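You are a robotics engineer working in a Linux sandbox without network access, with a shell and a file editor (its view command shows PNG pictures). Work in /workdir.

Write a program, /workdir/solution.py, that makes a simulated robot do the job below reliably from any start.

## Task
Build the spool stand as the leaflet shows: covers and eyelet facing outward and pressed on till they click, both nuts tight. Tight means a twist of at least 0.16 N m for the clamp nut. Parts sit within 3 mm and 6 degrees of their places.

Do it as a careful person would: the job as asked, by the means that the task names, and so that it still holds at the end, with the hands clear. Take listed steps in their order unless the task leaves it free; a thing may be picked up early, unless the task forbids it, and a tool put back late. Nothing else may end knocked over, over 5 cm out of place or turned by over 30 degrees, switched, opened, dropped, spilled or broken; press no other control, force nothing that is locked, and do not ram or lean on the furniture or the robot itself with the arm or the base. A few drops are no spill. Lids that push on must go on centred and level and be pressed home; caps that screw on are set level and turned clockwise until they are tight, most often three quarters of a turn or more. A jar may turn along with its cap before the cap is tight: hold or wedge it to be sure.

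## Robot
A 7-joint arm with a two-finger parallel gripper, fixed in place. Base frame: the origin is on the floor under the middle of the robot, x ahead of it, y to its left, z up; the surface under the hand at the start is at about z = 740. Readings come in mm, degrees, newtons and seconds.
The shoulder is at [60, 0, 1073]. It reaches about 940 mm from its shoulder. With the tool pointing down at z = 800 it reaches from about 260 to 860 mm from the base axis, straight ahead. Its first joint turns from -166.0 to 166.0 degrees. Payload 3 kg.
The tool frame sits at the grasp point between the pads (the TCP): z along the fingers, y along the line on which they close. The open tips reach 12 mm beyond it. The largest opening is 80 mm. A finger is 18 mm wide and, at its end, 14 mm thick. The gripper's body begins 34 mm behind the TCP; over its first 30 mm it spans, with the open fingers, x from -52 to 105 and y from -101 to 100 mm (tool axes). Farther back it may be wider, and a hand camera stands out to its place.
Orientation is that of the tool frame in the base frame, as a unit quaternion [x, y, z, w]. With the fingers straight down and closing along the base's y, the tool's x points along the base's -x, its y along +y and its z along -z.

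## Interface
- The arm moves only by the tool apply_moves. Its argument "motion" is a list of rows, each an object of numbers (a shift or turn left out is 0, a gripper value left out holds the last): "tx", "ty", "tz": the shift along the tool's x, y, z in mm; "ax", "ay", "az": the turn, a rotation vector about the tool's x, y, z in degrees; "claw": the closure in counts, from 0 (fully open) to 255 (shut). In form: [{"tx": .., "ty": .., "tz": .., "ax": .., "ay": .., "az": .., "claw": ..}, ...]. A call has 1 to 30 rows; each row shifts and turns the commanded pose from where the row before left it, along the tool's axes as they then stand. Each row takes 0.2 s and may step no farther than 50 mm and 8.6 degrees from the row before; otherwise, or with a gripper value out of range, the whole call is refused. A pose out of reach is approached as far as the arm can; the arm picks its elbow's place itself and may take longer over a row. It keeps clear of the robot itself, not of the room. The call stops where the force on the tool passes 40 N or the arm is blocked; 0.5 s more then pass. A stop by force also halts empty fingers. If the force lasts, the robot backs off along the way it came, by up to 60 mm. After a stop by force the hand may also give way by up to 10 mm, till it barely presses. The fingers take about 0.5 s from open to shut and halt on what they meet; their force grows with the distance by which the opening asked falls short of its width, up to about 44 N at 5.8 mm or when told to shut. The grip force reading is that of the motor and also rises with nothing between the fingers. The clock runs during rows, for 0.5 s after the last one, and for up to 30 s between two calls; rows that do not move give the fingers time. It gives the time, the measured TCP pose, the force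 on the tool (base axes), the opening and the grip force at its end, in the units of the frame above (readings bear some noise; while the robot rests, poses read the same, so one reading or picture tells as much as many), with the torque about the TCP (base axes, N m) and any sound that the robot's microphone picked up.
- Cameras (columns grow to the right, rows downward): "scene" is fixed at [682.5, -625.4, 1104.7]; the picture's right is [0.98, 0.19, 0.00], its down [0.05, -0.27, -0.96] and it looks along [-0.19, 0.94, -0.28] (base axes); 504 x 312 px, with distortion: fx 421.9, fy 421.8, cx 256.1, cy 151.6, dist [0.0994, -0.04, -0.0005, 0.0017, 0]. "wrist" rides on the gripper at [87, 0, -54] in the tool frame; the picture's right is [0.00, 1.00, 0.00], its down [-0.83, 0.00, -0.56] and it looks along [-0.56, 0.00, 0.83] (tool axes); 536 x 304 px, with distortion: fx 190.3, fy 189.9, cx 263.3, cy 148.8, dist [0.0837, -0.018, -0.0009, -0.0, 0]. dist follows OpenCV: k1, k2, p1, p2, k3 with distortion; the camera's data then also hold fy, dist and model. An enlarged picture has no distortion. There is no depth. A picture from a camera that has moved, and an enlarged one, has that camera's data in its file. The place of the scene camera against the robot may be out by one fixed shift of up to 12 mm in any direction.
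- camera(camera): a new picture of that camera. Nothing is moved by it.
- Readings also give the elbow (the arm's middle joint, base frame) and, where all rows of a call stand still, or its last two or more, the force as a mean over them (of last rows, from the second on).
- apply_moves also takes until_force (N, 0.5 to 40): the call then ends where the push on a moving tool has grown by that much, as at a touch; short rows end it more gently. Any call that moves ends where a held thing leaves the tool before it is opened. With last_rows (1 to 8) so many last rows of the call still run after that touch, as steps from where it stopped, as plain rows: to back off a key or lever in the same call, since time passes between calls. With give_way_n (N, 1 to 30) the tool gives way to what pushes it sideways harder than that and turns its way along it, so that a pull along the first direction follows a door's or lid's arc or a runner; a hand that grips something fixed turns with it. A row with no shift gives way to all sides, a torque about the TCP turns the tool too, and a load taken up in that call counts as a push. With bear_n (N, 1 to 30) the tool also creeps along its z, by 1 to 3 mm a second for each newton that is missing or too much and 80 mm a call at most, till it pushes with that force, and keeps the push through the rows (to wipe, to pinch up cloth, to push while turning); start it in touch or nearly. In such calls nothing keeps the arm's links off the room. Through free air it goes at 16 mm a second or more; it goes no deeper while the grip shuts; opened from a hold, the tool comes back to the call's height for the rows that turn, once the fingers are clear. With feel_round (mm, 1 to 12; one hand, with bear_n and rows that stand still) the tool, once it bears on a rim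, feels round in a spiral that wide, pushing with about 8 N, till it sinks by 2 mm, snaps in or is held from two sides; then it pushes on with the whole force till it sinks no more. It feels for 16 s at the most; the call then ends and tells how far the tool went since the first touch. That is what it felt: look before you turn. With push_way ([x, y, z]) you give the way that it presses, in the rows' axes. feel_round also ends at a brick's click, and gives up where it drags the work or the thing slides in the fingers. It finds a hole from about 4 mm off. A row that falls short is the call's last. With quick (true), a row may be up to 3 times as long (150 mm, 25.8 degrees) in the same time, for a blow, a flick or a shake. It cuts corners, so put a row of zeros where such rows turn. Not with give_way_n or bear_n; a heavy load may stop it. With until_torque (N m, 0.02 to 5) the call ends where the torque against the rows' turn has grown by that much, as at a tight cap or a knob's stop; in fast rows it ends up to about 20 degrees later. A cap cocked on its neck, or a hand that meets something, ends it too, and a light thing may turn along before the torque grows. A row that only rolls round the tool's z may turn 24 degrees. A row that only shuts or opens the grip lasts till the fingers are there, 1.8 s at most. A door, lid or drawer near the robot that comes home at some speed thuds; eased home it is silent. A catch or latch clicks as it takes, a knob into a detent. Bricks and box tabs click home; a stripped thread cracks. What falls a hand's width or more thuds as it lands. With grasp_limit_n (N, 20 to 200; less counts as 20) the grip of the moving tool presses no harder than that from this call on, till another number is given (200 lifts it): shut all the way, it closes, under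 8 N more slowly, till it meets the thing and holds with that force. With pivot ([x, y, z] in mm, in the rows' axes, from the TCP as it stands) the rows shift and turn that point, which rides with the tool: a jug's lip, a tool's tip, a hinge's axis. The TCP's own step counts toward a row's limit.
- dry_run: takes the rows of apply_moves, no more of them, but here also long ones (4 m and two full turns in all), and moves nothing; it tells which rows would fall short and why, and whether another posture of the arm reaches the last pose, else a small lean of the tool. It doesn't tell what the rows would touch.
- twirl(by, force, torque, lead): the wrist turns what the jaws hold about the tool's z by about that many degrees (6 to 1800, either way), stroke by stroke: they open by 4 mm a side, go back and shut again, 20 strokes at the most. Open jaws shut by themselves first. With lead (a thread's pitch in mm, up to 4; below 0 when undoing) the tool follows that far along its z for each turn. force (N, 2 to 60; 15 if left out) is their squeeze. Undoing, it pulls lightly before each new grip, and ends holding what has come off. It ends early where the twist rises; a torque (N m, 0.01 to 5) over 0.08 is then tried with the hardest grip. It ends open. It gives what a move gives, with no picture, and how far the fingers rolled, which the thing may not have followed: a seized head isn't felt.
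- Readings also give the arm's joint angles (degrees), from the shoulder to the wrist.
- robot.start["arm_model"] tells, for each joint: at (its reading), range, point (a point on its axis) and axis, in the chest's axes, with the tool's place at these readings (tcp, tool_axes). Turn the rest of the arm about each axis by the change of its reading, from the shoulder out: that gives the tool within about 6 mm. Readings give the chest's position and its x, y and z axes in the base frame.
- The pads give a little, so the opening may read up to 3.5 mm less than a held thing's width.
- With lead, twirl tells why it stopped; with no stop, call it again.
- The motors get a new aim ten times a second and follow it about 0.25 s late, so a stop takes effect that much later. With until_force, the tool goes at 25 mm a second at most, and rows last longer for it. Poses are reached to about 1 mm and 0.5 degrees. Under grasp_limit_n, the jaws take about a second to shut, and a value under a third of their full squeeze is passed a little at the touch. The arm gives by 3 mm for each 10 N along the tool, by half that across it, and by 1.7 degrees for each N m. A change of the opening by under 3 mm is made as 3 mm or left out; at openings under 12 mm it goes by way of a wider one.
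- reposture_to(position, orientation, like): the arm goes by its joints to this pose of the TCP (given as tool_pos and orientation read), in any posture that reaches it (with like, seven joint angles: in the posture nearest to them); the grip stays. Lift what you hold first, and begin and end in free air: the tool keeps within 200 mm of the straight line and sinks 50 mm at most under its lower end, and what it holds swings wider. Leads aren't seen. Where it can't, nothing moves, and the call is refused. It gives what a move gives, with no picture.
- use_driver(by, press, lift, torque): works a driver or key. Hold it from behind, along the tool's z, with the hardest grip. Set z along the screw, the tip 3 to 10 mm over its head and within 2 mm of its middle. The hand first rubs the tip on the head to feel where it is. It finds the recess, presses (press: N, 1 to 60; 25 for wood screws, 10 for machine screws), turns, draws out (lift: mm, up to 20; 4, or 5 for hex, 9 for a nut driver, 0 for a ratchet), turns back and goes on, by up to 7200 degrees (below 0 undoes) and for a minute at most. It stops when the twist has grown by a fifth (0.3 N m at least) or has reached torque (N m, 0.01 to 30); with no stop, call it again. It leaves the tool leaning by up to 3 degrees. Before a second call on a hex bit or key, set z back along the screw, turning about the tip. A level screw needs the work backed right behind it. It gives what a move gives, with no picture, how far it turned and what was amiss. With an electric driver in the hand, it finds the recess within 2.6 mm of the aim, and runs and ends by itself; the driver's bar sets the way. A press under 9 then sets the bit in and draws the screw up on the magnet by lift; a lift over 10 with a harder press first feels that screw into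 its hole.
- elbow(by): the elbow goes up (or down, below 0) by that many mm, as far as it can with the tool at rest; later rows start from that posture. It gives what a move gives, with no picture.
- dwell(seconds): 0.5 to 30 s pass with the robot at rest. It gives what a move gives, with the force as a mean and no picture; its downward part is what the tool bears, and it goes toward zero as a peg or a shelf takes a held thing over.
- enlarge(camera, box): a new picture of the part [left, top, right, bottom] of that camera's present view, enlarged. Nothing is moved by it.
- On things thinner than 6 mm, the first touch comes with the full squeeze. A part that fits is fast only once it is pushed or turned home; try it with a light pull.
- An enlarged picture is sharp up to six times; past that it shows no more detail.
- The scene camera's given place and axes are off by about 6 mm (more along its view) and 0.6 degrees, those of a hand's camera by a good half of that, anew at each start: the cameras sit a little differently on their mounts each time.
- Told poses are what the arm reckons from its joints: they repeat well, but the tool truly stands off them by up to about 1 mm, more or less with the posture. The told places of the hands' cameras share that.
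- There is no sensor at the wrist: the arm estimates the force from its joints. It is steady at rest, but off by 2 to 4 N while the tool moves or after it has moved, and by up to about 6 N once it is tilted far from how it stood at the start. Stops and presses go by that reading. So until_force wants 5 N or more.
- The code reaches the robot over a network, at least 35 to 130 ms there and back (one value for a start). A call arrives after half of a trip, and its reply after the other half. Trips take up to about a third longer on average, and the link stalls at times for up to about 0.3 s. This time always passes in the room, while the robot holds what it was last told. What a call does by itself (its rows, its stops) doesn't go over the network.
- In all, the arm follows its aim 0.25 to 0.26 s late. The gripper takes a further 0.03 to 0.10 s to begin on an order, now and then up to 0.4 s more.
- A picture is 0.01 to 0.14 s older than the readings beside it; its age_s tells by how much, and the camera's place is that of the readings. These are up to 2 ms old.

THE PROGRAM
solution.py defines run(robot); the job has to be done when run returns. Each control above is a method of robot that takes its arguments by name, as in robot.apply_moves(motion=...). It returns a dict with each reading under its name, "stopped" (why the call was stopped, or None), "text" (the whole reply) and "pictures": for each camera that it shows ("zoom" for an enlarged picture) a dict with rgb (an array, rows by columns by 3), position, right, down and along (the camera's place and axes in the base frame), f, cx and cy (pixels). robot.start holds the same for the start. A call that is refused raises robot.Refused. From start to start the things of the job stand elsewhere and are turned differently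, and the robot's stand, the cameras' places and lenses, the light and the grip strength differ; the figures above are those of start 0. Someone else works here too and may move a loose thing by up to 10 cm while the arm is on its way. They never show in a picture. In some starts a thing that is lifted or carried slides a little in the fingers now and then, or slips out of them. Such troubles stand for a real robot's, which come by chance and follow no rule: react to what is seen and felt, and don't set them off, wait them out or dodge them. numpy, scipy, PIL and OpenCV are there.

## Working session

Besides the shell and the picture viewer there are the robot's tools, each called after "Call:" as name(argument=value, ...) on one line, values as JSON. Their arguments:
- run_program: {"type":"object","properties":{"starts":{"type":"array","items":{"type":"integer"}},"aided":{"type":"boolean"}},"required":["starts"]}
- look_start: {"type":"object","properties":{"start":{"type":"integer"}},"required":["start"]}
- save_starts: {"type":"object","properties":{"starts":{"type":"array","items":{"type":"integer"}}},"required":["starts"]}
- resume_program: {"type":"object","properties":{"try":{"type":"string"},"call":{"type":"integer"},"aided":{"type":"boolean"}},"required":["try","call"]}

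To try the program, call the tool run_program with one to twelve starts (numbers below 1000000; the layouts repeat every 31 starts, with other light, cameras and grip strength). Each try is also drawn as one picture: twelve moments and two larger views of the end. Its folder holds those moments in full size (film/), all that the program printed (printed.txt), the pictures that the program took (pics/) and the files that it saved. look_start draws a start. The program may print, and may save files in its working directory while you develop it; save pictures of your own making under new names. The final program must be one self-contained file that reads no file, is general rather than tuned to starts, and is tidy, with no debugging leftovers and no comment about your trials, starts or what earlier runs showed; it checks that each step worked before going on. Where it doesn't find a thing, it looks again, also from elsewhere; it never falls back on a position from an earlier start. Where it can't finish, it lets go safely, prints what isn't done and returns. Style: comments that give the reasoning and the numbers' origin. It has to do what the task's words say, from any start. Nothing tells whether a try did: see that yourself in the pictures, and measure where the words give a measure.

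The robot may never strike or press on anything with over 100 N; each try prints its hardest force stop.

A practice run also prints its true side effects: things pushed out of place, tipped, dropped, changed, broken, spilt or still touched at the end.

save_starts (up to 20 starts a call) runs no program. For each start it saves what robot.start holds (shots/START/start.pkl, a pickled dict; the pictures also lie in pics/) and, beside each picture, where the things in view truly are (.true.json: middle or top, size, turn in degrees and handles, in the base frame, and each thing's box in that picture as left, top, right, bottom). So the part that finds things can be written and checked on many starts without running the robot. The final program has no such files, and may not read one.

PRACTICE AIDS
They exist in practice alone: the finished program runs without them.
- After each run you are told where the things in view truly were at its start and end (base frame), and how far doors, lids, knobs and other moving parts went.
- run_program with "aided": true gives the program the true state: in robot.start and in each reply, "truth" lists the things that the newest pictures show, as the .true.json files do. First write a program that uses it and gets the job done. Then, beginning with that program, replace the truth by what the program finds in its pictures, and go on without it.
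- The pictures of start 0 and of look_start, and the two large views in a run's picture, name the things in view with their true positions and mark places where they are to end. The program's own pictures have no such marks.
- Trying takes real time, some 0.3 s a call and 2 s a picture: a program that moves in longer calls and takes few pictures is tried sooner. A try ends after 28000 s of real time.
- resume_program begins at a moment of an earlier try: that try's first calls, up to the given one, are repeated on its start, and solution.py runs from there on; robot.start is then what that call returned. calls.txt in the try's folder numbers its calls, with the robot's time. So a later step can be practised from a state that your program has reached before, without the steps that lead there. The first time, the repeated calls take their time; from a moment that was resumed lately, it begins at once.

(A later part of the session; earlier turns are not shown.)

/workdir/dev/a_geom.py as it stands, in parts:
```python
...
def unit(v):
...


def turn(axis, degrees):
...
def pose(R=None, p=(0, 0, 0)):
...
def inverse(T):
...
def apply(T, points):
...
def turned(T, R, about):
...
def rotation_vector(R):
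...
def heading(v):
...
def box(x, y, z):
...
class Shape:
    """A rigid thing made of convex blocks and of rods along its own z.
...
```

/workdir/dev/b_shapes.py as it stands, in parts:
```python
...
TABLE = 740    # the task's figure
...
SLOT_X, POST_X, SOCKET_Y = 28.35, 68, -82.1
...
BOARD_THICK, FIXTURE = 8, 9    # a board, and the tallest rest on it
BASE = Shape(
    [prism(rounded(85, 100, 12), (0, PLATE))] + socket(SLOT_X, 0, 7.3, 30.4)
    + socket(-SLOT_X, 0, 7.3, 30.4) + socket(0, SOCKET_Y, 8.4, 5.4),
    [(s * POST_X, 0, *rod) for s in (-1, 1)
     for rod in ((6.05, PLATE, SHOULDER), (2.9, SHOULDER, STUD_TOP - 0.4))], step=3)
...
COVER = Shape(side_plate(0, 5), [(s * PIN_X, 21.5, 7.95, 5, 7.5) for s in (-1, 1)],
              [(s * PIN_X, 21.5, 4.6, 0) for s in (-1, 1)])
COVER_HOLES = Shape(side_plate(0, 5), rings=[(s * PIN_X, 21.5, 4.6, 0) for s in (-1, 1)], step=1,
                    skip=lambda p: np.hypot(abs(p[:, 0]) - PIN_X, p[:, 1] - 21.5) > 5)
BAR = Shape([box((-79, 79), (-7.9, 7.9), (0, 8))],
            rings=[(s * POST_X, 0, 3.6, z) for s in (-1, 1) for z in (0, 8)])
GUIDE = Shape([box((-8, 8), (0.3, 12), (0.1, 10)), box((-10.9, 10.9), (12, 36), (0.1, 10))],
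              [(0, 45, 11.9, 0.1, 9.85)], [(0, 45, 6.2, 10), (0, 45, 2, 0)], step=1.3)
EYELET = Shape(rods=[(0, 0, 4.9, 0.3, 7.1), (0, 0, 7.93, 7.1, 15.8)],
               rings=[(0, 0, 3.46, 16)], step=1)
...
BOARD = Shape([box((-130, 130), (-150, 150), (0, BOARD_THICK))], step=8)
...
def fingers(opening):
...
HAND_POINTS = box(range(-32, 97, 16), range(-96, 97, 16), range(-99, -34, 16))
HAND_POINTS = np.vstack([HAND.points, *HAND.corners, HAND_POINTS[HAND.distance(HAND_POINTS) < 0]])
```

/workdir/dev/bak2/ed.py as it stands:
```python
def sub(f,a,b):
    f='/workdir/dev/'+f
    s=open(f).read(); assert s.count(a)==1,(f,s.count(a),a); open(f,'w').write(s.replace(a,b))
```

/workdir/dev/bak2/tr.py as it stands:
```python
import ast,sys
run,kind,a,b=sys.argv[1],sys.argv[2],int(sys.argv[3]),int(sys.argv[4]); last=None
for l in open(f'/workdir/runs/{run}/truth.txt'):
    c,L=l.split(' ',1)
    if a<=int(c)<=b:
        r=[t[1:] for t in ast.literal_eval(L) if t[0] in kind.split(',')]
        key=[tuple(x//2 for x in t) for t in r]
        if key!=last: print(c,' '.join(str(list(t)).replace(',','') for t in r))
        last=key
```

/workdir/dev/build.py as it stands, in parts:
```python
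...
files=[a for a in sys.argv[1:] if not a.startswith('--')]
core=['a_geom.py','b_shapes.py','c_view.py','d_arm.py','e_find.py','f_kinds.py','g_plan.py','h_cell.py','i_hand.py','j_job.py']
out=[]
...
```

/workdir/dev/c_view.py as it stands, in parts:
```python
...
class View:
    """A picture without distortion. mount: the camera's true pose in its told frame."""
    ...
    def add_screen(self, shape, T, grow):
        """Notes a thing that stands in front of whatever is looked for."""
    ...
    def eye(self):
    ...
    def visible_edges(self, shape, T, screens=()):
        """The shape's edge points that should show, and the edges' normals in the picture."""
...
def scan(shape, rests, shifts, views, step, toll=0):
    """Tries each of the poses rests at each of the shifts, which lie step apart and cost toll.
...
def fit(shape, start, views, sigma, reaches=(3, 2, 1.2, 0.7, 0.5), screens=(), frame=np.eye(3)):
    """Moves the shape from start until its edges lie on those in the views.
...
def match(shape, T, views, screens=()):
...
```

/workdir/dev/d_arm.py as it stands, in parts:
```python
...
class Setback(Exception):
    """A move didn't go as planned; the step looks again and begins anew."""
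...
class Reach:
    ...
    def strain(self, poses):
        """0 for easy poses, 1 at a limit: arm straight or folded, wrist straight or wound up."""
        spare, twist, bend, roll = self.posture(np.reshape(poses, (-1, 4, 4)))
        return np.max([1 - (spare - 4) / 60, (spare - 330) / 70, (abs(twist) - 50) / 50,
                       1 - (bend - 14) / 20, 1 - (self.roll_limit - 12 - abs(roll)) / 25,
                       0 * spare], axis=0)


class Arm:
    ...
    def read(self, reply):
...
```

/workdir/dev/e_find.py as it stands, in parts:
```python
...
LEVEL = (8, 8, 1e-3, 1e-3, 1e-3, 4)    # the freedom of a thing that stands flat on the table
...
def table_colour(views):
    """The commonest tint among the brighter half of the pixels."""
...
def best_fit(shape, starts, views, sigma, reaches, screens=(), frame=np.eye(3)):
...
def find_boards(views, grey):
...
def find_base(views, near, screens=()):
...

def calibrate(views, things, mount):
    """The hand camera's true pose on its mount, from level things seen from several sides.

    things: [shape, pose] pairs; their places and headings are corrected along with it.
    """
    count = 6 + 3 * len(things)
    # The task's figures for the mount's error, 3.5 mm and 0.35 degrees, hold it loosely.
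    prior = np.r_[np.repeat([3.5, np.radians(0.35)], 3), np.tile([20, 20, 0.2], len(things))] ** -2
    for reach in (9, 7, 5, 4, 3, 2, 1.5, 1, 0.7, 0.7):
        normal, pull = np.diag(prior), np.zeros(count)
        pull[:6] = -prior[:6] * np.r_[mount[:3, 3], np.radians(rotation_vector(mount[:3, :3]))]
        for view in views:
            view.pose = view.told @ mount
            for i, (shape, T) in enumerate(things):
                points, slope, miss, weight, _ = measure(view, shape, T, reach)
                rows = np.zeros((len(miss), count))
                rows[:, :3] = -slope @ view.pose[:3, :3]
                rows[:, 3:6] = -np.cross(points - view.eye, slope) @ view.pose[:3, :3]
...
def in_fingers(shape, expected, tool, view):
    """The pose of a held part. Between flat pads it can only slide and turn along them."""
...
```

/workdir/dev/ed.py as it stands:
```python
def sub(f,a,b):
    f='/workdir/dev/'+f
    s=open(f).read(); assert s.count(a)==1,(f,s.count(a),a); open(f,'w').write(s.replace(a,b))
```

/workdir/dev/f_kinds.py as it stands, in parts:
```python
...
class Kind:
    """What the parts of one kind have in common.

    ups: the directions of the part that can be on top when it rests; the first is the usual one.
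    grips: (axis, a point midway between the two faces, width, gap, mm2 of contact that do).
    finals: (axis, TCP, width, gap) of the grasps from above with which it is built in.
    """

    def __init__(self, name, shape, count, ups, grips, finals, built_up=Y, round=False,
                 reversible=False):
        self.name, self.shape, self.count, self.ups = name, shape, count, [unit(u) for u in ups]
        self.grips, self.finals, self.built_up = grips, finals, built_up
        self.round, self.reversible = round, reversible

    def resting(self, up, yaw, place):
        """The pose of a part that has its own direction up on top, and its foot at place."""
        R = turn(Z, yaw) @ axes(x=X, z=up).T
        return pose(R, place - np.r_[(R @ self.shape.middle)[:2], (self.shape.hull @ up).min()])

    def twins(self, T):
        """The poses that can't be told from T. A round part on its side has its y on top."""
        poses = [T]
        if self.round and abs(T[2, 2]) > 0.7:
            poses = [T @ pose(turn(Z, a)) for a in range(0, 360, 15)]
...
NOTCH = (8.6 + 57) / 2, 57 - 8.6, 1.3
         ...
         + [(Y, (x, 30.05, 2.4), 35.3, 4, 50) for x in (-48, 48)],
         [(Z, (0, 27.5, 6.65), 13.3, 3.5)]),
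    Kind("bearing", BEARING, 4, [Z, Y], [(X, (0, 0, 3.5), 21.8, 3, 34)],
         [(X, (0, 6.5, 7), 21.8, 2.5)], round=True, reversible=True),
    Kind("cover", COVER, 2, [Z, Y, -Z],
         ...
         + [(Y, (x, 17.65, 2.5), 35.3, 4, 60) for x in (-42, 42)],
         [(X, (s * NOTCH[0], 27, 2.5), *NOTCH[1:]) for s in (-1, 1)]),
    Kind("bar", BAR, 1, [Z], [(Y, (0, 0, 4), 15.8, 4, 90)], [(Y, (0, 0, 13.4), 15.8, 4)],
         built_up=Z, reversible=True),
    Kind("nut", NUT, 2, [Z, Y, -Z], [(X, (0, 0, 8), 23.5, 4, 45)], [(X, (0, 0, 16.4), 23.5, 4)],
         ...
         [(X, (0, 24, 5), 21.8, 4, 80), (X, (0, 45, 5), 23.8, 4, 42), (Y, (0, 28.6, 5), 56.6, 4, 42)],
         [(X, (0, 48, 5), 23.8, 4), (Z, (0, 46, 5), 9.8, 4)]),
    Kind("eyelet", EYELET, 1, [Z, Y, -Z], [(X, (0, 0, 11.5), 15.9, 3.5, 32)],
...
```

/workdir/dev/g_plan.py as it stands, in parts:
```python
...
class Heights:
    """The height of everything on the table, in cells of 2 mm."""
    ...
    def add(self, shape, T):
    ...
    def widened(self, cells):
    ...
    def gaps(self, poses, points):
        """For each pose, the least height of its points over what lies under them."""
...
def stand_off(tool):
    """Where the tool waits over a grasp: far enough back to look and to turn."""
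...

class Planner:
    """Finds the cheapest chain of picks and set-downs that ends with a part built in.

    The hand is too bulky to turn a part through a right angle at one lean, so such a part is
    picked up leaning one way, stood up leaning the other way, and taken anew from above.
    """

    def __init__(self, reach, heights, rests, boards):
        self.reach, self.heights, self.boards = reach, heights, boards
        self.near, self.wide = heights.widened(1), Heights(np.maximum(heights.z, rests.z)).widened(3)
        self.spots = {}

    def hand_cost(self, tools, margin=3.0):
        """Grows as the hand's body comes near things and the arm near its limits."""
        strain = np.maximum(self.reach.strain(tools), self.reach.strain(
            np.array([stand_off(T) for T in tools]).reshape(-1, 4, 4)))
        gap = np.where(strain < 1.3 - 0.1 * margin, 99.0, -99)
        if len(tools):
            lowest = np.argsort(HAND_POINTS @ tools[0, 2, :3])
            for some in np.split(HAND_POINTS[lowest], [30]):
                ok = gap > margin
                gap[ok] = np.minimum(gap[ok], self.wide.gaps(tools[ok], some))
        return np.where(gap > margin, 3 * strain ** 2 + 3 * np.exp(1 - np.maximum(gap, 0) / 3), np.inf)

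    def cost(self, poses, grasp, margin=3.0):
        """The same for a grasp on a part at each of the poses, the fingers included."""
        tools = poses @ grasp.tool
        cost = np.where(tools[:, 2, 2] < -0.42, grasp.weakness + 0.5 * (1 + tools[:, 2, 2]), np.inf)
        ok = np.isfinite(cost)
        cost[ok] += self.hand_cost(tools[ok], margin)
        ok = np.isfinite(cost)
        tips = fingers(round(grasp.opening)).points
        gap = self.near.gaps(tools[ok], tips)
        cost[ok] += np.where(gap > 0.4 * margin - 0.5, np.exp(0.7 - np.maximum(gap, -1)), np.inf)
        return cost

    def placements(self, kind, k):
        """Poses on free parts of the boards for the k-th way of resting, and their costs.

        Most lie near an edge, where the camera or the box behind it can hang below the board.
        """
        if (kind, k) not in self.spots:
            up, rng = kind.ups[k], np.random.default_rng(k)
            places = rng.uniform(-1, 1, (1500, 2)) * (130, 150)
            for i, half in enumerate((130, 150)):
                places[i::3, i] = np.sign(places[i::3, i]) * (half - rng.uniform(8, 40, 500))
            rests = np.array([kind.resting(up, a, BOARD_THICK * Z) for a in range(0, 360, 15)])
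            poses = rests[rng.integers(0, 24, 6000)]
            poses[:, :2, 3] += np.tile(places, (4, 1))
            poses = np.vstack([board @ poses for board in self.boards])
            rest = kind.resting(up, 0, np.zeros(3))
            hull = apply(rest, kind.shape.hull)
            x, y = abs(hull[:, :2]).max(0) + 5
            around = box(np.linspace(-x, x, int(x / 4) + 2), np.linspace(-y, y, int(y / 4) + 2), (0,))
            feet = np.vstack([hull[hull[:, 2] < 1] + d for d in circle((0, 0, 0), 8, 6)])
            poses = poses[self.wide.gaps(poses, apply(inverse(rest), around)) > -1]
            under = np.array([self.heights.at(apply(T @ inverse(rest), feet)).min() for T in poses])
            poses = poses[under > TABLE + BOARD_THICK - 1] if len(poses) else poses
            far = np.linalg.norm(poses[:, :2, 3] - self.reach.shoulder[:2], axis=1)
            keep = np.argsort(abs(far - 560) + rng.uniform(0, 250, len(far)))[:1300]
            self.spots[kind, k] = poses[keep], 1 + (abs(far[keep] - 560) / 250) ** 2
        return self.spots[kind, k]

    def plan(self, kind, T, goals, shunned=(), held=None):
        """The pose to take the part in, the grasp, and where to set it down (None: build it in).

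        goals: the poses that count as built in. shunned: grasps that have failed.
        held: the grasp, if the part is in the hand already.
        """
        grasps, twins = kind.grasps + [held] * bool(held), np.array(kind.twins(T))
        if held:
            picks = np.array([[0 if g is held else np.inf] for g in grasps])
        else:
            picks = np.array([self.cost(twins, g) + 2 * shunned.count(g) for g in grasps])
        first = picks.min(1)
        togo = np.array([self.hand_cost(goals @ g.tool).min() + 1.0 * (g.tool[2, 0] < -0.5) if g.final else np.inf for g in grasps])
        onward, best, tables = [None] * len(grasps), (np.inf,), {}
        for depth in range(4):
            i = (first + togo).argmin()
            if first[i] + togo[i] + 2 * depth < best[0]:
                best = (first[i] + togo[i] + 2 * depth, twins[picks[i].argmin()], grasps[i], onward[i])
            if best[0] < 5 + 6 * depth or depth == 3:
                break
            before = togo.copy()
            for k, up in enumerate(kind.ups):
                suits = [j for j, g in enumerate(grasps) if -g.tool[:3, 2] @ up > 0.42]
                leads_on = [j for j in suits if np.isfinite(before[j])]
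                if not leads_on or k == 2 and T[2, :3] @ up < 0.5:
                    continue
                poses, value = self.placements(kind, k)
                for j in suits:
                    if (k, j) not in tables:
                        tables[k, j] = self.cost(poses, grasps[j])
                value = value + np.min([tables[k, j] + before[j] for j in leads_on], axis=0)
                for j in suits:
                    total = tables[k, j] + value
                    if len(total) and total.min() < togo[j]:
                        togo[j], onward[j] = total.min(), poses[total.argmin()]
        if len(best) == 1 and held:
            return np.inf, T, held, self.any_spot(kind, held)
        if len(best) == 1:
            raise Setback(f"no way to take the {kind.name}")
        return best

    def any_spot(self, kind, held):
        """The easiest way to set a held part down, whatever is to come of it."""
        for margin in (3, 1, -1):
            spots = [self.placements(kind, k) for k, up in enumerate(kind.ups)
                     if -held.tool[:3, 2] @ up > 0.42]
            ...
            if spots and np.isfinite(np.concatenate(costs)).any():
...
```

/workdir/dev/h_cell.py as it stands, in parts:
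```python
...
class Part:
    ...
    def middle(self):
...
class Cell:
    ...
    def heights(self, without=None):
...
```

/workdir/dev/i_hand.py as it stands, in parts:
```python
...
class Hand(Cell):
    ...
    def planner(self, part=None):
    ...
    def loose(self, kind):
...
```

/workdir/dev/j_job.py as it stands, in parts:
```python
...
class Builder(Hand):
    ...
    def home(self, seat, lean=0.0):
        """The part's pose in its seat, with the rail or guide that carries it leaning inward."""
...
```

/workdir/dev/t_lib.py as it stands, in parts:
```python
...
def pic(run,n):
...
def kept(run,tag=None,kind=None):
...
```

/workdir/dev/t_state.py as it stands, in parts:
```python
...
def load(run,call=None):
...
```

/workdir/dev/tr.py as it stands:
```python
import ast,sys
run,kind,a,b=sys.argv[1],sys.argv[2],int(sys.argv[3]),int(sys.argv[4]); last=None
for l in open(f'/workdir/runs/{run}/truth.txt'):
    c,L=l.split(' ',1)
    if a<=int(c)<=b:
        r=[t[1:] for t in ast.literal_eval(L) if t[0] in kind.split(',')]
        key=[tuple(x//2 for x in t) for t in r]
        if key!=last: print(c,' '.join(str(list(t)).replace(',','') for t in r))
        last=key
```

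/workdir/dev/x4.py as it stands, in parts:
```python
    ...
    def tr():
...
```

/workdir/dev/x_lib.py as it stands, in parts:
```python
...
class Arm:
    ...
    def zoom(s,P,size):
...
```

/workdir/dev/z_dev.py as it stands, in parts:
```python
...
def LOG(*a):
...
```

```bash
cd /workdir/dev; for k in 1 2 3 4 5 6 7 8 9 10 11 12; do echo "$k seed: $(grep 'seed bearing' /workdir/runs/030_start$k/log.txt | head -6 | sed 's/.*\] \(0\.[0-9]*\) (\[[^ ]* [^ ]* \([0-9.]*\)\].*/\2(\1)/' | tr '\n' ' ') loc: $(grep 'locate bearing' /workdir/runs/030_start$k/log.txt | grep ' 1\]$' | sed 's/.*\[[^ ]* [^ ]* \([0-9.]*\)\] \[.*/\1/' | tr '\n' ' ')"; done; for k in 1 3 6 11 12; do grep -E 'left|eased' /workdir/runs/030_start$k/log.txt | grep -E 'lean|eased' | cut -d' ' -f3- | sed 's/ \[[^]]*\]$//' | tr '\n' ';' | cut -c1-900; echo; done
```

```text
1 seed: 753.6(0.64) 753.9(0.74) 755.1(0.64) 755.9(0.64)  loc: 755.4 755.1 756 754.4 751.6 
2 seed: 757.7(0.59) 757(0.68) 754.9(0.78) 755.2(0.65)  loc: 
3 seed: 754.4(0.73) 754.5(0.64) 755.3(0.77) 755.3(0.74)  loc: 754.9 752.6 755.3 755 
4 seed: 753.7(0.69) 753.8(0.7) 754.7(0.6) 755(0.63)  loc: 
5 seed: 754.3(0.71) 754.1(0.75) 754.6(0.74) 754.6(0.71) 754.4(0.74) 750.5(0.95)  loc: 
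6 seed: 755.5(0.77) 755.5(0.85) 755.6(0.68) 756(0.73)  loc: 755.5 755.7 755.4 755.4 
7 seed: 754.6(0.59) 754.6(0.64) 754.8(0.73) 754.5(0.76) 759.4(0.89)  loc: 755 751.9 
8 seed: 754.3(0.69) 754.4(0.74) 755.4(0.79) 755.1(0.68) 750.3(0.84)  loc: 753.9 755.6 755.4 755.2 753.8 753.8 753.6 753.6 753.3 753.2 753.1 752.6 
9 seed: 754.2(0.66) 754.3(0.68) 754.8(0.77) 755.2(0.74)  loc: 
10 seed: 754.6(0.66) 754(0.71) 754.8(0.71) 754.8(0.79)  loc: 
11 seed: 754.8(0.65) 754.5(0.69) 755.3(0.65) 756.2(0.66) 759.1(0.88) 759.1(0.88)  loc: 752.5 755.4 752.9 755.2 752.3 
12 seed: 754.3(0.62) 754.3(0.7) 754.8(0.7) 754.4(0.74)  loc: 751.4 752 755.1 754.8 
left 1.13 4.4 lean 4.1 gap 2.0;eased [2.3 1.9];left 1.55 4.5 lean 3.9 gap 2.0;eased [0.6 2.4];left 0.26 4.4 lean 6.0 gap 1.9;eased [2.8 2.9];left 1.02 4.8 lean 3.6 gap 1.5;eased [0.8 1.8];left 1.12 3.8 lean 3.5 gap 2.2;eased [2.9 2.5];left 0.51 5.7 lean 2.3 gap 1.0;eased [1.6 1.4];left -0.92 2.4 lean 6.6 gap 1.2;eased [4.1 3.8];left -0.54 1.3 lean 6.7 gap 2.0;eased [3.9 4.3];

left 1.46 4.1 lean 6.1 gap 2.9;eased [1.4 3.5];left -0.01 5.0 lean 3.6 gap 0.4;eased [2.1 1.3];left 0.08 6.3 lean 3.6 gap 0.4;eased [2 0.7];left 0.5 5.5 lean 3.7 gap 1.3;eased [2.2 1.6];left 1.03 6.0 lean 2.6 gap 1.1;eased [1.8 1.5];left 1.15 3.7 lean 2.1 gap 1.2;eased [1.8 1];left -0.66 1.5 lean 4.3 gap 0.6;eased [2 0.8];

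left 1.18 5.5 lean 3.5 gap 1.9;eased [1.4 1.5];left 0.83 5.0 lean 3.6 gap 1.6;eased [1.3 2.1];left 1.48 4.3 lean 3.9 gap 1.7;eased [1.2 1.6];left 1.01 4.0 lean 3.9 gap 1.4;eased [0.9 1.9];left 0.75 6.5 lean 3.3 gap 1.8;eased [2.1 2.1];left 0.49 3.6 lean 2.6 gap 1.2;eased [2.6 1.6];left -0.43 0.7 lean 6.0 gap 1.6;eased [0 1.2];

left 0.66 3.9 lean 3.7 gap 1.0;eased [1.8 1.2];left 0.02 4.6 lean 4.0 gap 1.0;eased [1.8 1.5];left 1.42 4.1 lean 3.5 gap 2.2;eased [1.8 2.8];left 2.52 4.2 lean 3.5 gap 2.6;eased [1.6 3.1];left 0.52 5.6 lean 3.7 gap 0.9;eased [3.1 1.4];left 1.41 4.6 lean 2.6 gap 1.6;eased [2.8 1.7];left -0.13 2.1 lean 3.9 gap 1.1;eased [3.5 2.7];

left 1.01 3.9 lean 3.3 gap 1.1;eased [2 2.1];left 0.65 5.1 lean 3.5 gap 1.1;eased [1.2 1.8];left 1.69 6.0 lean 3.7 gap 2.1;eased [2 3.1];left 10.0 3.6 lean 4.6 gap 10.7;left 8.65 1.1 lean -1.9 gap 6.7;left 7.36 1.6 lean 2.5 gap 7.1;left 6.35 1.4 lean 8.2 gap 9.3;eased [9.3 13];left 1.81 4.3 lean 3.5 gap 2.0;eased [1.3 2];left 0.98 5.0 lean 2.4 gap 1.6;eased [2.5 1.8];left 1.28 4.7 lean 2.2 gap 1.4;eased [2.7 1.3];
```

```bash
cd /workdir/dev; python3 tr.py 031_start6 base 800 1000 | head; for k in 1 3 6 11; do python3 tr.py 030_start$k base 0 3000 | awk '{print $1,$2,$3,$5}' | sed -n '1p;$p' | tr '\n' ' '; echo; done; python3 - <<'E'
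from t_state import *
from t_lib import kept
GUIDE_MOUTH=Shape([box((-10.9,10.9),(12,57),(0.1,9.9))],rings=[(0,45,6.2,10)],step=1,skip=lambda p:p[:,2]<9.95)
print(len(GUIDE_MOUTH.points),len(COVER_HOLES.points))
for k in (1,3,6,8,11,12):
    run=f'030_start{k}'
    D=kept(run)
    for kind,H,mid,side in (('cover',COVER_HOLES,2.5,-1),('guide',GUIDE_MOUTH,5,1)):
        o=[]
        for d in D:
            if d.get('kind')!=kind: continue
            v=d['view']; T=d.get('found',d['T'])
            if d['tag']=='inspect':
                T=in_fingers({'cover':COVER,'guide':GUIDE}[kind],T,d['tool'],v)[0]
            F=T@turned(np.eye(4),turn(Y,180),np.array([0,0,mid]))
            facing=unit(v.eye-apply(T,H.points.mean(0)))@T[:3,2]*side
            P=T if facing>0 else F
            n=len(v.visible_edges(H,P)[0])
            o.append(f"{d['tag'][0]}{d['call']}:{facing:+.1f}/{n}/{match(H,P,[v]):.2f}")
        print(k,kind,' '.join(o))
E
```

```text
813 [633 393 767 -131 0]
894 [633 394 767 -131 0]
917 [632 393 767 -132 0]
959 [633 394 767 -132 0]
2 [532 293 54 1544 [532 290 54 
2 [539 340 131 2 [539 340 131 
2 [633 393 -131 1185 [633 394 -131 
2 [549 438 -37 1491 [550 436 -39 
39 58
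1 cover l805:-1.0/58/0.00 i815:-1.0/58/0.07 l828:+0.6/58/0.78 i838:+0.8/58/0.93 l889:-0.9/58/0.00 i899:-0.8/58/0.10 l912:-1.0/55/0.00 i922:-1.0/58/0.02 l934:-0.6/58/0.07 i944:-0.8/58/0.03
1 guide l1369:+1.0/39/1.00 l1389:+1.0/39/1.00 i1399:+1.0/39/0.97 l1413:+0.6/39/0.97 i1423:+0.8/39/0.90 h1499:+0.7/39/0.85 h1531:-0.0/0/0.00 h1563:+0.7/39/0.85 h1596:-0.0/0/0.00 h1608:+0.6/39/0.08
3 cover l539:-0.4/58/0.21 i549:-0.1/49/0.20 l562:-0.6/58/0.28 i572:-0.8/58/0.07 l625:-0.9/50/0.00 i636:-0.8/44/0.27 l649:-1.0/50/0.00 i659:-1.0/58/0.03 l673:-0.6/58/0.02 i683:-0.8/58/0.05
3 guide l1193:+0.5/39/0.97 i1204:+0.2/33/1.00 l1218:-0.0/0/0.00 i1228:-0.0/0/0.00 h1294:+0.7/39/0.82 h1327:+0.0/33/0.91 h1339:+0.6/39/0.10
6 cover l546:-0.7/58/0.16 i557:-0.5/58/0.14 l570:-1.0/52/0.00 i580:-1.0/58/0.07 l593:-0.6/58/0.12 i603:-0.8/58/0.14 l657:-0.5/58/0.14 i667:-0.3/57/0.37 l680:-1.0/54/0.00 i690:-1.0/58/0.09 l703:-0.6/58/0.12 i713:-0.8/58/0.00
6 guide l1190:+1.0/39/1.00 i1200:+0.9/39/0.54 l1213:+0.6/39/0.97 i1223:+0.8/39/0.90 h1295:+0.7/39/0.87 h1323:-0.0/0/0.00 h1335:+0.6/39/0.03
8 cover l530:-1.0/56/0.00 i541:-0.9/58/0.09 l555:-0.6/58/0.07 l580:-0.6/58/0.90 i590:-0.8/58/0.90
8 guide 
11 cover l677:-0.9/58/0.00 i687:-0.8/58/0.17 l701:-1.0/49/0.00 i711:-1.0/58/0.05 l724:-0.6/58/0.09 i734:-0.8/58/0.07 l789:-0.5/58/0.21 i799:-0.1/49/0.06 l811:-0.6/58/0.19 i821:-0.8/58/0.09 i823:-0.8/58/0.07 l835:-0.6/58/0.03 i845:-0.8/58/0.07
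11 guide l1953:+1.0/39/1.00 i1963:+1.0/39/0.79 l1977:+0.6/39/0.85 i1987:+0.8/39/0.92 h2056:+0.7/39/0.67 h2087:-0.0/0/0.00 h2099:+0.7/39/0.05
12 cover l618:-0.6/58/0.16 i628:-0.4/58/0.16 l640:-1.0/52/0.00 i650:-1.0/58/0.05 l663:-0.6/58/0.12 i673:-0.8/58/0.00 l724:-0.4/58/0.21 i735:-0.1/50/0.24 l748:-0.6/58/0.10 i758:-0.8/58/0.02
12 guide 
```

```bash
cd /workdir/dev; python3 - <<'E'
from ed import sub
sub('e_find.py','''def calibrate(views, things, mount):
    """The hand camera's true pose on its mount, from level things seen from several sides.

    things: [shape, pose] pairs; their places and headings are corrected along with it.
    """
''','''def rough_mount(views, base):
    """The camera's shift on its mount and the base's pose, near enough for calibrate.

    The base has too many parallel edges to be followed from afar, so each view is searched on
    its own. In each the base seems displaced by the mount's shift, turned as the camera is.
    """
    rests = [base @ pose(turn(Z, a)) for a in (-3, -1.5, 0, 1.5, 3)]
    shifts = box(range(-18, 19, 2), range(-18, 19, 2), range(-9, 10, 3))
    fits = [best_fit(BASE, scan(BASE, rests, shifts, [view], 2)[:3], [view], (3, 3, 4, 0.3, 0.3, 2),
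                     (3, 2, 1.5, 1, 0.7)) for view in views]
    # The unknowns are the shift and the base's x and y; a poor fit counts for little.
    rows, values = [np.eye(3, 5) / 3.5], [np.zeros(3)]
    for view, (T, quality) in zip(views, fits):
        rows.append(np.hstack([-view.told[:3, :3], np.eye(3, 2)]) * 4 * quality ** 4)
        values.append((T[:3, 3] - TABLE * Z) * 4 * quality ** 4)
    found = np.linalg.lstsq(np.vstack(rows), np.concatenate(values), rcond=None)[0]
    yaw = heading(sum(T[:3, 0] * quality ** 4 for T, quality in fits))
    LOG('rough', [round(q, 2) for _, q in fits], found.round(1))  # build:dev
    return pose(p=found[:3]), pose(turn(Z, yaw), (*found[3:], TABLE))


def calibrate(views, things, mount):
    """The hand camera's true pose on its mount, from level things seen from several sides.

    things: [shape, pose] pairs; their places and headings are corrected along with it.
    """
''')
sub('e_find.py','''    for reach in (9, 7, 5, 4, 3, 2, 1.5, 1, 0.7, 0.7):
''','''    for reach in (3, 2, 1.5, 1, 0.7, 0.7):
''')
E
cat > t5.py <<'E'
from t_state import *
from t_lib import pic
import json,e_find
e_find.LOG=lambda *a: print('   ',*a) if a[0]=='rough' else None
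for run in sys.argv[1:]:
    c=load(run,min(int(f.split('_')[-1][:-4]) for f in glob.glob(f'/workdir/runs/{run}/state_*.bin')))
    ns=sorted(int(f.split('/')[-1][:3]) for f in glob.glob(f'/workdir/runs/{run}/pics/*zoom.png'))[:12]
    V=[]
    for n in ns:
        v=View(pic(run,n)); tool=v.told@inverse(c.camera); v.add_screen(fingers(80),tool,4); v.h=tool[2,3]-740; V.append(v)
    far=[v for v in V if v.h>280]; close=[v for v in V if v.h<130]
    t=time.time()
    grey=table_colour(far); boards=find_boards(far,grey); base,q=find_base(far,np.mean(boards,axis=0)[:3,3])
    mount,base2=rough_mount(close,base)
    for v in far: v.pose=v.told@mount
    boards=[fit(BOARD,T,far,LEVEL,(8,5,3))[0] for T in boards]
    things=[[BASE,base2]]+[[BOARD,b] for b in boards]
    mount=calibrate(close+far,things,mount)
    k=int(run.split('start')[1]); tr=[x for x in json.load(open(glob.glob(f'/workdir/shots/{k}/pics/*scene*.true.json')[0]))['things'] if 'base' in x['name']][0]
    print(run,len(far),len(close),'q',round(q,2),'mount',mount[:3,3],rotation_vector(mount[:3,:3]),'old',c.mount[:3,3],'err',things[0][1][:2,3]-tr['centre'][:2],'first',base[:2,3]-tr['centre'][:2],np.round([match(BASE,things[0][1],[v]) for v in close],2),round(time.time()-t,1))
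E
python3 t5.py 030_start{1,2,3,4,5,6,7,8,9,10,11,12}
```

```text
    rough [np.float64(0.73), np.float64(0.7), np.float64(0.79), np.float64(0.79), np.float64(0.72)] [  0.3  -0.8  -3.7 531.7 293.4]
030_start1 3 5 q 0.5 mount [ 0.76 -1.56 -3.76] [-0.23 -0.17  0.2 ] old [ 0.77 -1.57 -3.76] err [-0.15  0.12] first [-0.65 -0.3 ] [0.72 0.74 0.8  0.79 0.7 ] 3.6
    rough [np.float64(0.81), np.float64(0.79), np.float64(0.79), np.float64(0.81), np.float64(0.74)] [ -4.5   3.2  -1.  547.3 479. ]
030_start2 3 5 q 0.55 mount [-3.46  2.72 -1.  ] [-0.14 -0.31  0.09] old [ 0.36 -0.33 -0.89] err [-0.55  0.89] first [-8.    2.13] [0.71 0.76 0.74 0.78 0.72] 3.4
    rough [np.float64(0.85), np.float64(0.81), np.float64(0.8), np.float64(0.83), np.float64(0.75)] [ -1.9   2.4   4.5 538.5 339.6]
030_start3 3 5 q 0.52 mount [-2.25  1.18  4.39] [-0.37  0.15 -0.09] old [-2.18  0.98  4.07] err [-0.52 -0.25] first [-4.11 -1.33] [0.83 0.74 0.72 0.78 0.74] 3.3
    rough [np.float64(0.81), np.float64(0.79), np.float64(0.76), np.float64(0.79), np.float64(0.8)] [  2.3  -0.6  -6.4 562.9 380. ]
030_start4 3 5 q 0.48 mount [ 2.68 -2.2  -6.64] [-0.46 -0.04 -0.42] old [ 2.13  0.05 -6.03] err [0.79 0.2 ] first [ 3.28 -6.44] [0.77 0.75 0.74 0.74 0.79] 3.6
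    rough [np.float64(0.69), np.float64(0.73), np.float64(0.7), np.float64(0.72), np.float64(0.73)] [  1.8   0.   -2.4 569.2 380.6]
030_start5 3 5 q 0.6 mount [ 1.34 -0.72 -2.54] [-0.22  0.17 -0.08] old [ 1.23 -0.72 -2.55] err [0.08 0.78] first [ 1.04 -2.41] [0.71 0.68 0.68 0.69 0.73] 3.3
    rough [np.float64(0.81), np.float64(0.8), np.float64(0.8), np.float64(0.82), np.float64(0.8)] [ -1.3   3.2   0.3 633.7 393.1]
030_start6 3 5 q 0.64 mount [-0.98  2.26  0.1 ] [-0.27 -0.12  0.03] old [-0.8   2.06 -0.56] err [ 0.81 -0.01] first [-5.11 -1.48] [0.79 0.79 0.79 0.78 0.76] 3.3
    rough [np.float64(0.74), np.float64(0.77), np.float64(0.75), np.float64(0.73), np.float64(0.71)] [  2.8  -0.   -3.7 503.9 353.1]
030_start7 3 5 q 0.52 mount [ 2.74 -0.64 -3.92] [-0.17  0.03 -0.11] old [ 2.56 -0.57 -3.95] err [0.88 0.17] first [ 2.84 -3.68] [0.7  0.72 0.75 0.72 0.74] 3.5
    rough [np.float64(0.85), np.float64(0.83), np.float64(0.75), np.float64(0.81), np.float64(0.77)] [ -1.1   1.6   3.8 474.8 292.2]
030_start8 3 5 q 0.46 mount [-1.39  0.5   3.57] [-0.35  0.1  -0.18] old [-1.35  0.45  3.49] err [-0.29 -0.66] first [-4.62 -1.77] [0.85 0.81 0.71 0.81 0.76] 3.9
    rough [np.float64(0.68), np.float64(0.65), np.float64(0.75), np.float64(0.72), np.float64(0.71)] [  2.5   2.8   2.7 615.9 301.8]
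030_start9 3 5 q 0.53 mount [1.48 1.83 2.6 ] [-0.29  0.27  0.07] old [1.09 1.92 2.65] err [ 0.97 -0.11] first [-3.06 -4.03] [0.64 0.6  0.75 0.74 0.69] 3.9
    rough [np.float64(0.8), np.float64(0.8), np.float64(0.78), np.float64(0.79), np.float64(0.78)] [ -0.    1.6  -2.7 573.2 336.3]
030_start10 3 5 q 0.6 mount [-1.47  1.01 -2.79] [-0.18  0.4   0.01] old [-1.51  0.97 -2.78] err [-0.91  0.5 ] first [-2.77 -3.6 ] [0.78 0.79 0.78 0.78 0.73] 4.1
    rough [np.float64(0.75), np.float64(0.76), np.float64(0.7), np.float64(0.73), np.float64(0.77)] [ -2.4   0.7  -2.5 549.9 437.7]
030_start11 3 5 q 0.63 mount [-2.27  0.18 -2.72] [-0.18 -0.05 -0.02] old [-2.21  0.2  -2.68] err [ 0.97 -0.37] first [-2.77 -0.  ] [0.72 0.74 0.69 0.72 0.74] 3.9
    rough [np.float64(0.82), np.float64(0.77), np.float64(0.77), np.float64(0.8), np.float64(0.76)] [  1.2  -1.    4.2 573.6 330.4]
030_start12 3 5 q 0.53 mount [ 1.14 -2.11  4.12] [-0.33  0.03 -0.15] old [ 1.11 -2.1   4.11] err [ 0.51 -0.52] first [ 0.78 -3.13] [0.81 0.73 0.75 0.75 0.76] 4.4
```

```bash
cd /workdir/dev; python3 - <<'E'
from ed import sub
# ---- shapes
sub('b_shapes.py','''BAR = Shape([box((-79, 79), (-7.9, 7.9), (0, 8))],
            rings=[(s * POST_X, 0, 3.6, z) for s in (-1, 1) for z in (0, 8)])
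''','''# Only its ends show where the bar is lengthwise, so its long edges are mostly left out.
BAR = Shape([box((-79, 79), (-7.9, 7.9), (0, 8))],
            rings=[(s * POST_X, 0, 3.6, z) for s in (-1, 1) for z in (0, 8)], step=1,
            skip=lambda p: (abs(p[:, 0]) < 63) & (abs(p[:, 0]) % 7 > 1))
''')
sub('b_shapes.py','''EYELET = Shape(''','''GUIDE_MOUTH = Shape([box((-10.9, 10.9), (12, 57), (0.1, 9.9))], rings=[(0, 45, 6.2, 10)], step=1,
                    skip=lambda p: p[:, 2] < 9.95)
EYELET = Shape(''')
# ---- kinds
sub('f_kinds.py','''    finals: (axis, TCP, width, gap) of the grasps from above with which it is built in.
    """

    def __init__(self, name, shape, count, ups, grips, finals, built_up=Y, round=False,
                 reversible=False):
        self.name, self.shape, self.count, self.ups = name, shape, count, [unit(u) for u in ups]
        self.grips, self.finals, self.built_up = grips, finals, built_up
        self.round, self.reversible = round, reversible
''','''    finals: (axis, TCP, width, gap) of the grasps from above with which it is built in.
    rest: the height of the rest that the boards have for it.
    holes: where both faces have one outline, the rims that only one shows, and the plate's middle.
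    """

    def __init__(self, name, shape, count, ups, grips, finals, built_up=Y, round=False,
                 reversible=False, rest=0.0, holes=None):
        self.name, self.shape, self.count, self.ups = name, shape, count, [unit(u) for u in ups]
        self.grips, self.finals, self.built_up = grips, finals, built_up
        self.round, self.reversible, self.rest, self.holes = round, reversible, rest, holes
''')
sub('f_kinds.py','''         [(Z, (0, 27.5, 6.65), 13.3, 3.5)]),
''','''         # A pad right over the notch, which is as wide as it is, would wedge in it.
         [(Z, (x, 27.5, 6.65), 13.3, 3.5) for x in (-6, 6)]),
''')
sub('f_kinds.py','''round=True, reversible=True),''','''round=True, reversible=True, rest=3.5),''')
sub('f_kinds.py','''         [(X, (s * NOTCH[0], 27, 2.5), *NOTCH[1:]) for s in (-1, 1)]),''','''         [(X, (s * NOTCH[0], 27, 2.5), *NOTCH[1:]) for s in (-1, 1)],
         rest=8, holes=(COVER_HOLES, 2.5)),''')
sub('f_kinds.py','''built_up=Z, reversible=True),''','''built_up=Z, reversible=True, rest=6),''')
sub('f_kinds.py','''(Z, (0, 46, 5), 9.8, 4)]),''','''(Z, (0, 46, 5), 9.8, 4)], holes=(GUIDE_MOUTH, 5)),''')
# ---- reach
sub('d_arm.py','''        return np.max([1 - (spare - 4) / 60, (spare - 330) / 70, (abs(twist) - 50) / 50,
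                       1 - (bend - 14) / 20, 1 - (self.roll_limit - 12 - abs(roll)) / 25,
                       0 * spare], axis=0)''','''        return np.max([1 - (spare - 4) / 60, 1 - (spare - 4) / 15, (spare - 330) / 70,
                       (abs(twist) - 50) / 50, 1 - (bend - 14) / 20,
                       1 - (self.roll_limit - 12 - abs(roll)) / 25, 0 * spare], axis=0)''')
s=open('g_plan.py').read()
i=s.index('class Planner:')
s=s[:i]+'''class Planner:
    """Finds the cheapest chain of picks and set-downs that ends with a part built in.

    The hand is too bulky to turn a part through a right angle at one lean, so such a part is
    picked up leaning one way, stood up leaning the other way, and taken anew from above.
    """

    def __init__(self, reach, heights, rests, boards):
        self.reach, self.heights, self.boards = reach, heights, boards
        cluttered = Heights(np.maximum(heights.z, rests.z))
        # The tips may come within 2 mm of things, the hand's body within 6 mm. When a part is
        # taken from its rest, they have to reach in where that rest may be.
        self.near, self.near_rests, self.wide = heights.widened(1), cluttered.widened(1), cluttered.widened(3)
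        self.spots = {}

    def hand_cost(self, tools, slack=0.0):
        """Grows as the hand's body comes near things and the arm near its limits.

        It is dear to pass under 3 mm over anything, and out of the question under 1 mm less slack.
        """
        strain = np.maximum(self.reach.strain(tools), self.reach.strain(
            np.array([stand_off(T) for T in tools]).reshape(-1, 4, 4)))
        gap = np.where(strain < 1.2 + 0.03 * slack, 99.0, -99)
        if len(tools):
            lowest = np.argsort(HAND_POINTS @ tools[0, 2, :3])
            for some in np.split(HAND_POINTS[lowest], [30]):
                ok = gap > 1 - slack
                gap[ok] = np.minimum(gap[ok], self.wide.gaps(tools[ok], some))
        cost = (3 * strain ** 2 + 60 * np.maximum(strain - 1, 0)
                + 3 * np.exp(1 - np.maximum(gap, 0) / 3) + 5 * np.maximum(3 - gap, 0))
        return np.where(gap > 1 - slack, cost, np.inf)

    def cost(self, poses, grasp, slack=0.0, as_found=False):
        """The same for a grasp on a part at each of the poses, the fingers included."""
        tools = poses @ grasp.tool
        cost = np.where(tools[:, 2, 2] < -0.42, grasp.weakness + 0.5 * (1 + tools[:, 2, 2]), np.inf)
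        ok = np.isfinite(cost)
        cost[ok] += self.hand_cost(tools[ok], slack)
        ok = np.isfinite(cost)
        tips = fingers(round(grasp.opening)).points
        gap = (self.near if as_found else self.near_rests).gaps(tools[ok], tips)
        cost[ok] += np.where(gap > -0.3 - 0.4 * slack,
                             np.exp(0.7 - np.maximum(gap, -1)) + 10 * np.maximum(0.7 - gap, 0), np.inf)
        return cost

    def placements(self, kind, k):
        """Poses on free parts of the boards for the k-th way of resting, and their costs.

        Most lie near an edge, where the camera or the box behind it can hang below the board.
        """
        if (kind, k) not in self.spots:
            up, rng = kind.ups[k], np.random.default_rng(k)
            places = rng.uniform(-1, 1, (9000, 2)) * (130, 150)
            for i, half in enumerate((130, 150)):
                places[i::3, i] = np.sign(places[i::3, i]) * (half - rng.uniform(8, 40, 3000))
            rests = np.array([kind.resting(up, a, BOARD_THICK * Z) for a in range(0, 360, 10)])
            poses = rests[rng.integers(0, len(rests), len(places))]
            poses[:, :2, 3] += places
            # The part may overhang, if the middle 60 % of its feet and 8 mm round them don't.
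            rest = kind.resting(up, 0, np.zeros(3))
            points = apply(rest, np.vstack([kind.shape.hull, kind.shape.points[::4]]))
            feet = 0.6 * points[points[:, 2] < 1]
            feet = apply(inverse(rest), box(*np.sort(feet, axis=0)[[0, -1], :2].T, (0,)))
            outermost = abs(feet @ poses[:, :2, :3].transpose(0, 2, 1) + poses[:, None, :2, 3]).max(1)
            poses = np.vstack([board @ poses[(outermost < (122, 142)).all(1)] for board in self.boards])
            shadow = apply(inverse(rest), np.vstack([points[::4] * (0.5, 0.5, 0), points * (1, 1, 0)]))
            for some in np.split(shadow, [12]):
                poses = poses[self.wide.gaps(poses, some) > -1]
            far = np.linalg.norm(poses[:, :2, 3] - self.reach.shoulder[:2], axis=1)
            keep = np.argsort(abs(far - 560) + rng.uniform(0, 400, len(far)))[:1500]
            self.spots[kind, k] = poses[keep], 1 + (abs(far[keep] - 560) / 250) ** 2
        return self.spots[kind, k]

    def plan(self, kind, T, goals, shunned=(), held=None):
        """The cost, the pose to take the part in, the grasp, and where to set it down.

        With no place to set it down, it is to be built in. goals: the poses that count as that.
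        shunned: grasps that have failed. held: the grasp, if the part is in the hand already.
        """
        grasps, twins = kind.grasps + [held] * bool(held), np.array(kind.twins(T))
        if held:
            picks = np.array([[0 if g is held else np.inf] for g in grasps])
        else:
            picks = np.array([self.cost(twins, g, as_found=True) + 2 * shunned.count(g) for g in grasps])
        first = picks.min(1)
        # With the camera on the inner side, the part hides the place that it goes to.
        togo = np.array([self.hand_cost(goals @ g.tool).min() + 1.0 * (g.tool[2, 0] < -0.5)
                         if g.final else np.inf for g in grasps])
        onward, best, tables = [None] * len(grasps), (np.inf,), {}
        for depth in range(4):
            i = (first + togo).argmin()
            if first[i] + togo[i] + 2 * depth < best[0]:
                best = (first[i] + togo[i] + 2 * depth, twins[picks[i].argmin()], grasps[i], onward[i])
            if best[0] < 5 + 6 * depth or depth == 3 or np.isinf(first).all():
                break
            before = togo.copy()
            for k, up in enumerate(kind.ups):
                suits = [j for j, g in enumerate(grasps) if -g.tool[:3, 2] @ up > 0.42]
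                leads_on = [j for j in suits if np.isfinite(before[j])]
                if not leads_on or k == 2 and T[2, :3] @ up < 0.5:
                    continue
                poses, value = self.placements(kind, k)
                for j in suits:
                    if (k, j) not in tables:
                        tables[k, j] = self.cost(poses, grasps[j])
                value = value + np.min([tables[k, j] + before[j] for j in leads_on], axis=0)
                for j in suits:
                    total = tables[k, j] + value
                    if len(total) and total.min() < togo[j]:
                        togo[j], onward[j] = total.min(), poses[total.argmin()]
        if len(best) > 1:
            return best
        if held:
            return np.inf, T, held, self.any_spot(kind, held)
        return self.any_way(kind, twins, picks)

    def any_way(self, kind, twins, picks):
        """Where no chain is seen to the end: a pick that at least gets the part into the open."""
        for i in np.argsort(picks.min(1))[:np.isfinite(picks.min(1)).sum()][:6]:
            try:
                return np.inf, twins[picks[i].argmin()], kind.grasps[i], self.any_spot(kind, kind.grasps[i])
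            except Setback:
                continue
        raise Setback(f"no way to take the {kind.name}")

    def any_spot(self, kind, held):
        """The easiest way to set a held part down, if need be a few mm short of the board."""
        spots = [self.placements(kind, k) for k, up in enumerate(kind.ups) if -held.tool[:3, 2] @ up > 0.42]
        for lift in (0, 2, 4, 7, 11) if spots else ():
            poses = np.vstack([poses for poses, _ in spots]) + np.outer(np.r_[lift * Z, 0], (0, 0, 0, 1))
            cost = self.cost(poses, held) + np.concatenate([value for _, value in spots])
            if np.isfinite(cost).any():
                return poses[cost.argmin()]
        raise Setback(f"no place to set the {kind.name} down")
'''
open('g_plan.py','w').write(s)
E
cat > t6.py <<'E'
from t_state import *
def first(run): return load(run,min(int(f.split('_')[-1][:-4]) for f in glob.glob(f'/workdir/runs/{run}/state_*.bin')))
def fix(c):
    # emulate the new marking of rests, and drop false parts
    c.parts=[p for p in c.parts if not (p.kind.name=='cover' and p.pose[2,2]<0.9)]
    h=Heights()
    for p in c.parts:
        if not p.kind.rest: h.add(p.shape,p.pose)
    c.rests.z[h.widened(5).z>740.5]=740
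def chain(c,p,seat,verbose=True):
    kind=p.kind; spins=[pose(turn(Z,a)) for a in range(0,360,15 if kind.name=='nut' else 360)]
    goals=c.home(seat)@np.array(spins); T=p.pose; out=[]; P=c.planner(p)
    for _ in range(5):
        t=time.time()
        try: cost,T0,g,on=P.plan(kind,T,goals)
        except Setback as e: out.append('FAIL'); return out,99
        out.append(f'{cost:.0f}/w{g.width:.0f}/{time.time()-t:.1f}s')
        if _==0: c0=cost
        if on is None: return out,c0
        T=on
    return out+['LOOP'],99
if __name__=='__main__':
  for k in sys.argv[1:]:
    c=first(f'030_start{k}'); fix(c); res=[]
    for seat in c.seats:
        if not c.loose(seat.kind): res.append(seat.kind.name+' missing'); continue
        p=min(c.loose(seat.kind),key=lambda p:np.linalg.norm(p.middle-c.home(seat)[:3,3]))
        o,c0=chain(c,p,seat); res.append(seat.kind.name[:4]+' '+' '.join(o) if seat.kind.name=='rail' or c0>14 else f'{seat.kind.name[:4]} {c0:.0f}x{len(o)}')
        seat.part=p; p.pose=c.home(seat); p.seat=inverse(c.base)@p.pose
    print(k,' | '.join(res),flush=True)
E
(python3 t6.py 1 3 5 7 9 11 > /tmp/o1 2>&1 & python3 t6.py 2 4 6 8 10 12 > /tmp/o2 2>&1; wait); cat /tmp/o1 /tmp/o2
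```

```text
1 rail 9/w24/15.8s 6/w60/6.4s 0/w13/0.5s | rail 12/w60/9.4s 9/w60/6.7s 1/w13/0.5s | bear 12x2 | bear 10x2 | bear 8x2 | bear 10x2 | cove FAIL | cove 16/w35/11.8s 11/w48/11.8s 1/w48/0.6s | bar 1x1 | nut 0x1 | nut missing | guid 6x2 | eyel 8x2
3 rail 11/w48/9.9s 0/w13/0.4s | rail 9/w24/9.0s 5/w60/6.0s 0/w13/0.4s | bear 7x2 | bear 8x2 | bear 8x2 | bear 8x2 | cove 10x2 | cove 14/w35/10.2s 10/w48/7.2s 0/w48/0.5s | bar 1x1 | nut 1x1 | nut 0x1 | guid 5x2 | eyel 7x2
5 rail 14/w60/7.4s 8/w60/5.5s 0/w13/0.5s | rail 16/w60/8.5s 8/w60/5.4s 0/w13/0.4s | bear 9x2 | bear 9x2 | bear 7x2 | bear 8x2 | cove 16/w35/8.8s 11/w48/8.7s 0/w48/0.5s | cove 11x2 | bar 0x1 | nut 0x1 | nut 1x1 | guid 6x2 | eyel 7x2
7 rail 10/w48/5.6s 0/w13/0.4s | rail 12/w60/8.0s 8/w60/5.3s 1/w13/0.4s | bear 9x2 | bear 7x2 | bear 8x2 | bear 9x2 | cove 17/w35/9.1s 13/w48/9.1s 0/w48/0.5s | cove 9x2 | bar 1x1 | nut 0x1 | nut 1x1 | guid 7x2 | eyel 10x2
9 rail 10/w24/8.3s 7/w60/5.8s 0/w13/0.4s | rail 13/w60/8.9s 8/w60/5.8s 0/w13/0.4s | bear 9x2 | bear 9x2 | bear 7x2 | bear 8x2 | cove 16/w35/10.2s 11/w48/6.3s 0/w48/0.4s | cove 9x2 | bar 0x1 | nut 5x2 | nut 2x1 | guid 7x2 | eyel 8x2
11 rail 12/w60/8.5s 8/w60/6.0s 0/w13/0.4s | rail 12/w60/9.4s 8/w60/6.0s 0/w13/0.4s | bear 6x2 | bear 8x2 | bear 6x2 | bear 7x2 | cove 15/w35/8.7s 11/w48/6.8s 0/w48/0.5s | cove 9x2 | bar 0x1 | nut 0x1 | nut 0x1 | guid 5x2 | eyel 8x2
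2 rail 10/w48/12.3s 0/w13/0.4s | rail 12/w60/8.4s 6/w60/5.6s 0/w13/0.4s | bear 8x2 | bear 7x2 | bear 6x2 | bear 8x2 | cove 14/w35/12.0s 10/w48/7.7s 0/w48/0.5s | cove 14/w35/9.3s 10/w48/7.1s 0/w48/0.5s | bar 0x1 | nut 0x1 | nut 5x2 | guid 8x3 | eyel 8x2
4 rail 12/w60/7.2s 8/w60/5.4s 0/w13/0.4s | rail 18/w60/7.4s 10/w60/5.3s 0/w13/0.4s | bear 6x2 | bear 11x2 | bear 9x2 | bear 9x2 | cove 15/w35/9.3s 10/w48/6.0s 0/w48/0.4s | cove 11x2 | bar 8x2 | nut 0x1 | nut 1x1 | guid 8x3 | eyel 10x2
6 rail 14/w60/7.4s 10/w60/5.3s 0/w13/0.4s | rail 18/w60/7.7s 10/w60/5.1s 0/w13/0.4s | bear 8x2 | bear 7x2 | bear 7x2 | bear 9x2 | cove 14x3 | cove 18/w35/8.7s 11/w48/6.0s 1/w48/0.5s | bar 0x1 | nut 0x1 | nut 2x1 | guid 6x2 | eyel 8x2
8 rail 12/w60/9.4s 9/w60/6.2s 2/w13/0.4s | rail 12/w48/10.2s 2/w13/0.4s | bear 9x2 | bear 9x2 | bear 10x2 | bear 10x2 | cove 10x2 | cove 12x2 | bar 3x1 | nut 3x1 | nut 1x1 | guid 9x3 | eyel 7x2
10 rail 9/w60/5.5s 0/w13/0.4s | rail 9/w60/8.8s 6/w60/5.5s 0/w13/0.4s | bear 6x2 | bear 7x2 | bear 8x2 | bear 11x2 | cove 9x2 | cover missing | bar 1x1 | nut 10x2 | nut 0x1 | guid 6x2 | eyel 8x2
12 rail 11/w24/8.6s 7/w60/5.1s 0/w13/0.4s | rail 12/w24/8.1s 8/w60/6.0s 0/w13/0.4s | bear 6x2 | bear 7x2 | bear 8x2 | bear 8x2 | cove 14/w35/9.9s 10/w48/7.1s 0/w48/0.5s | cove 9x2 | bar 0x1 | nut 0x1 | nut 2x1 | guid 10x3 | eyel 10x2
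```

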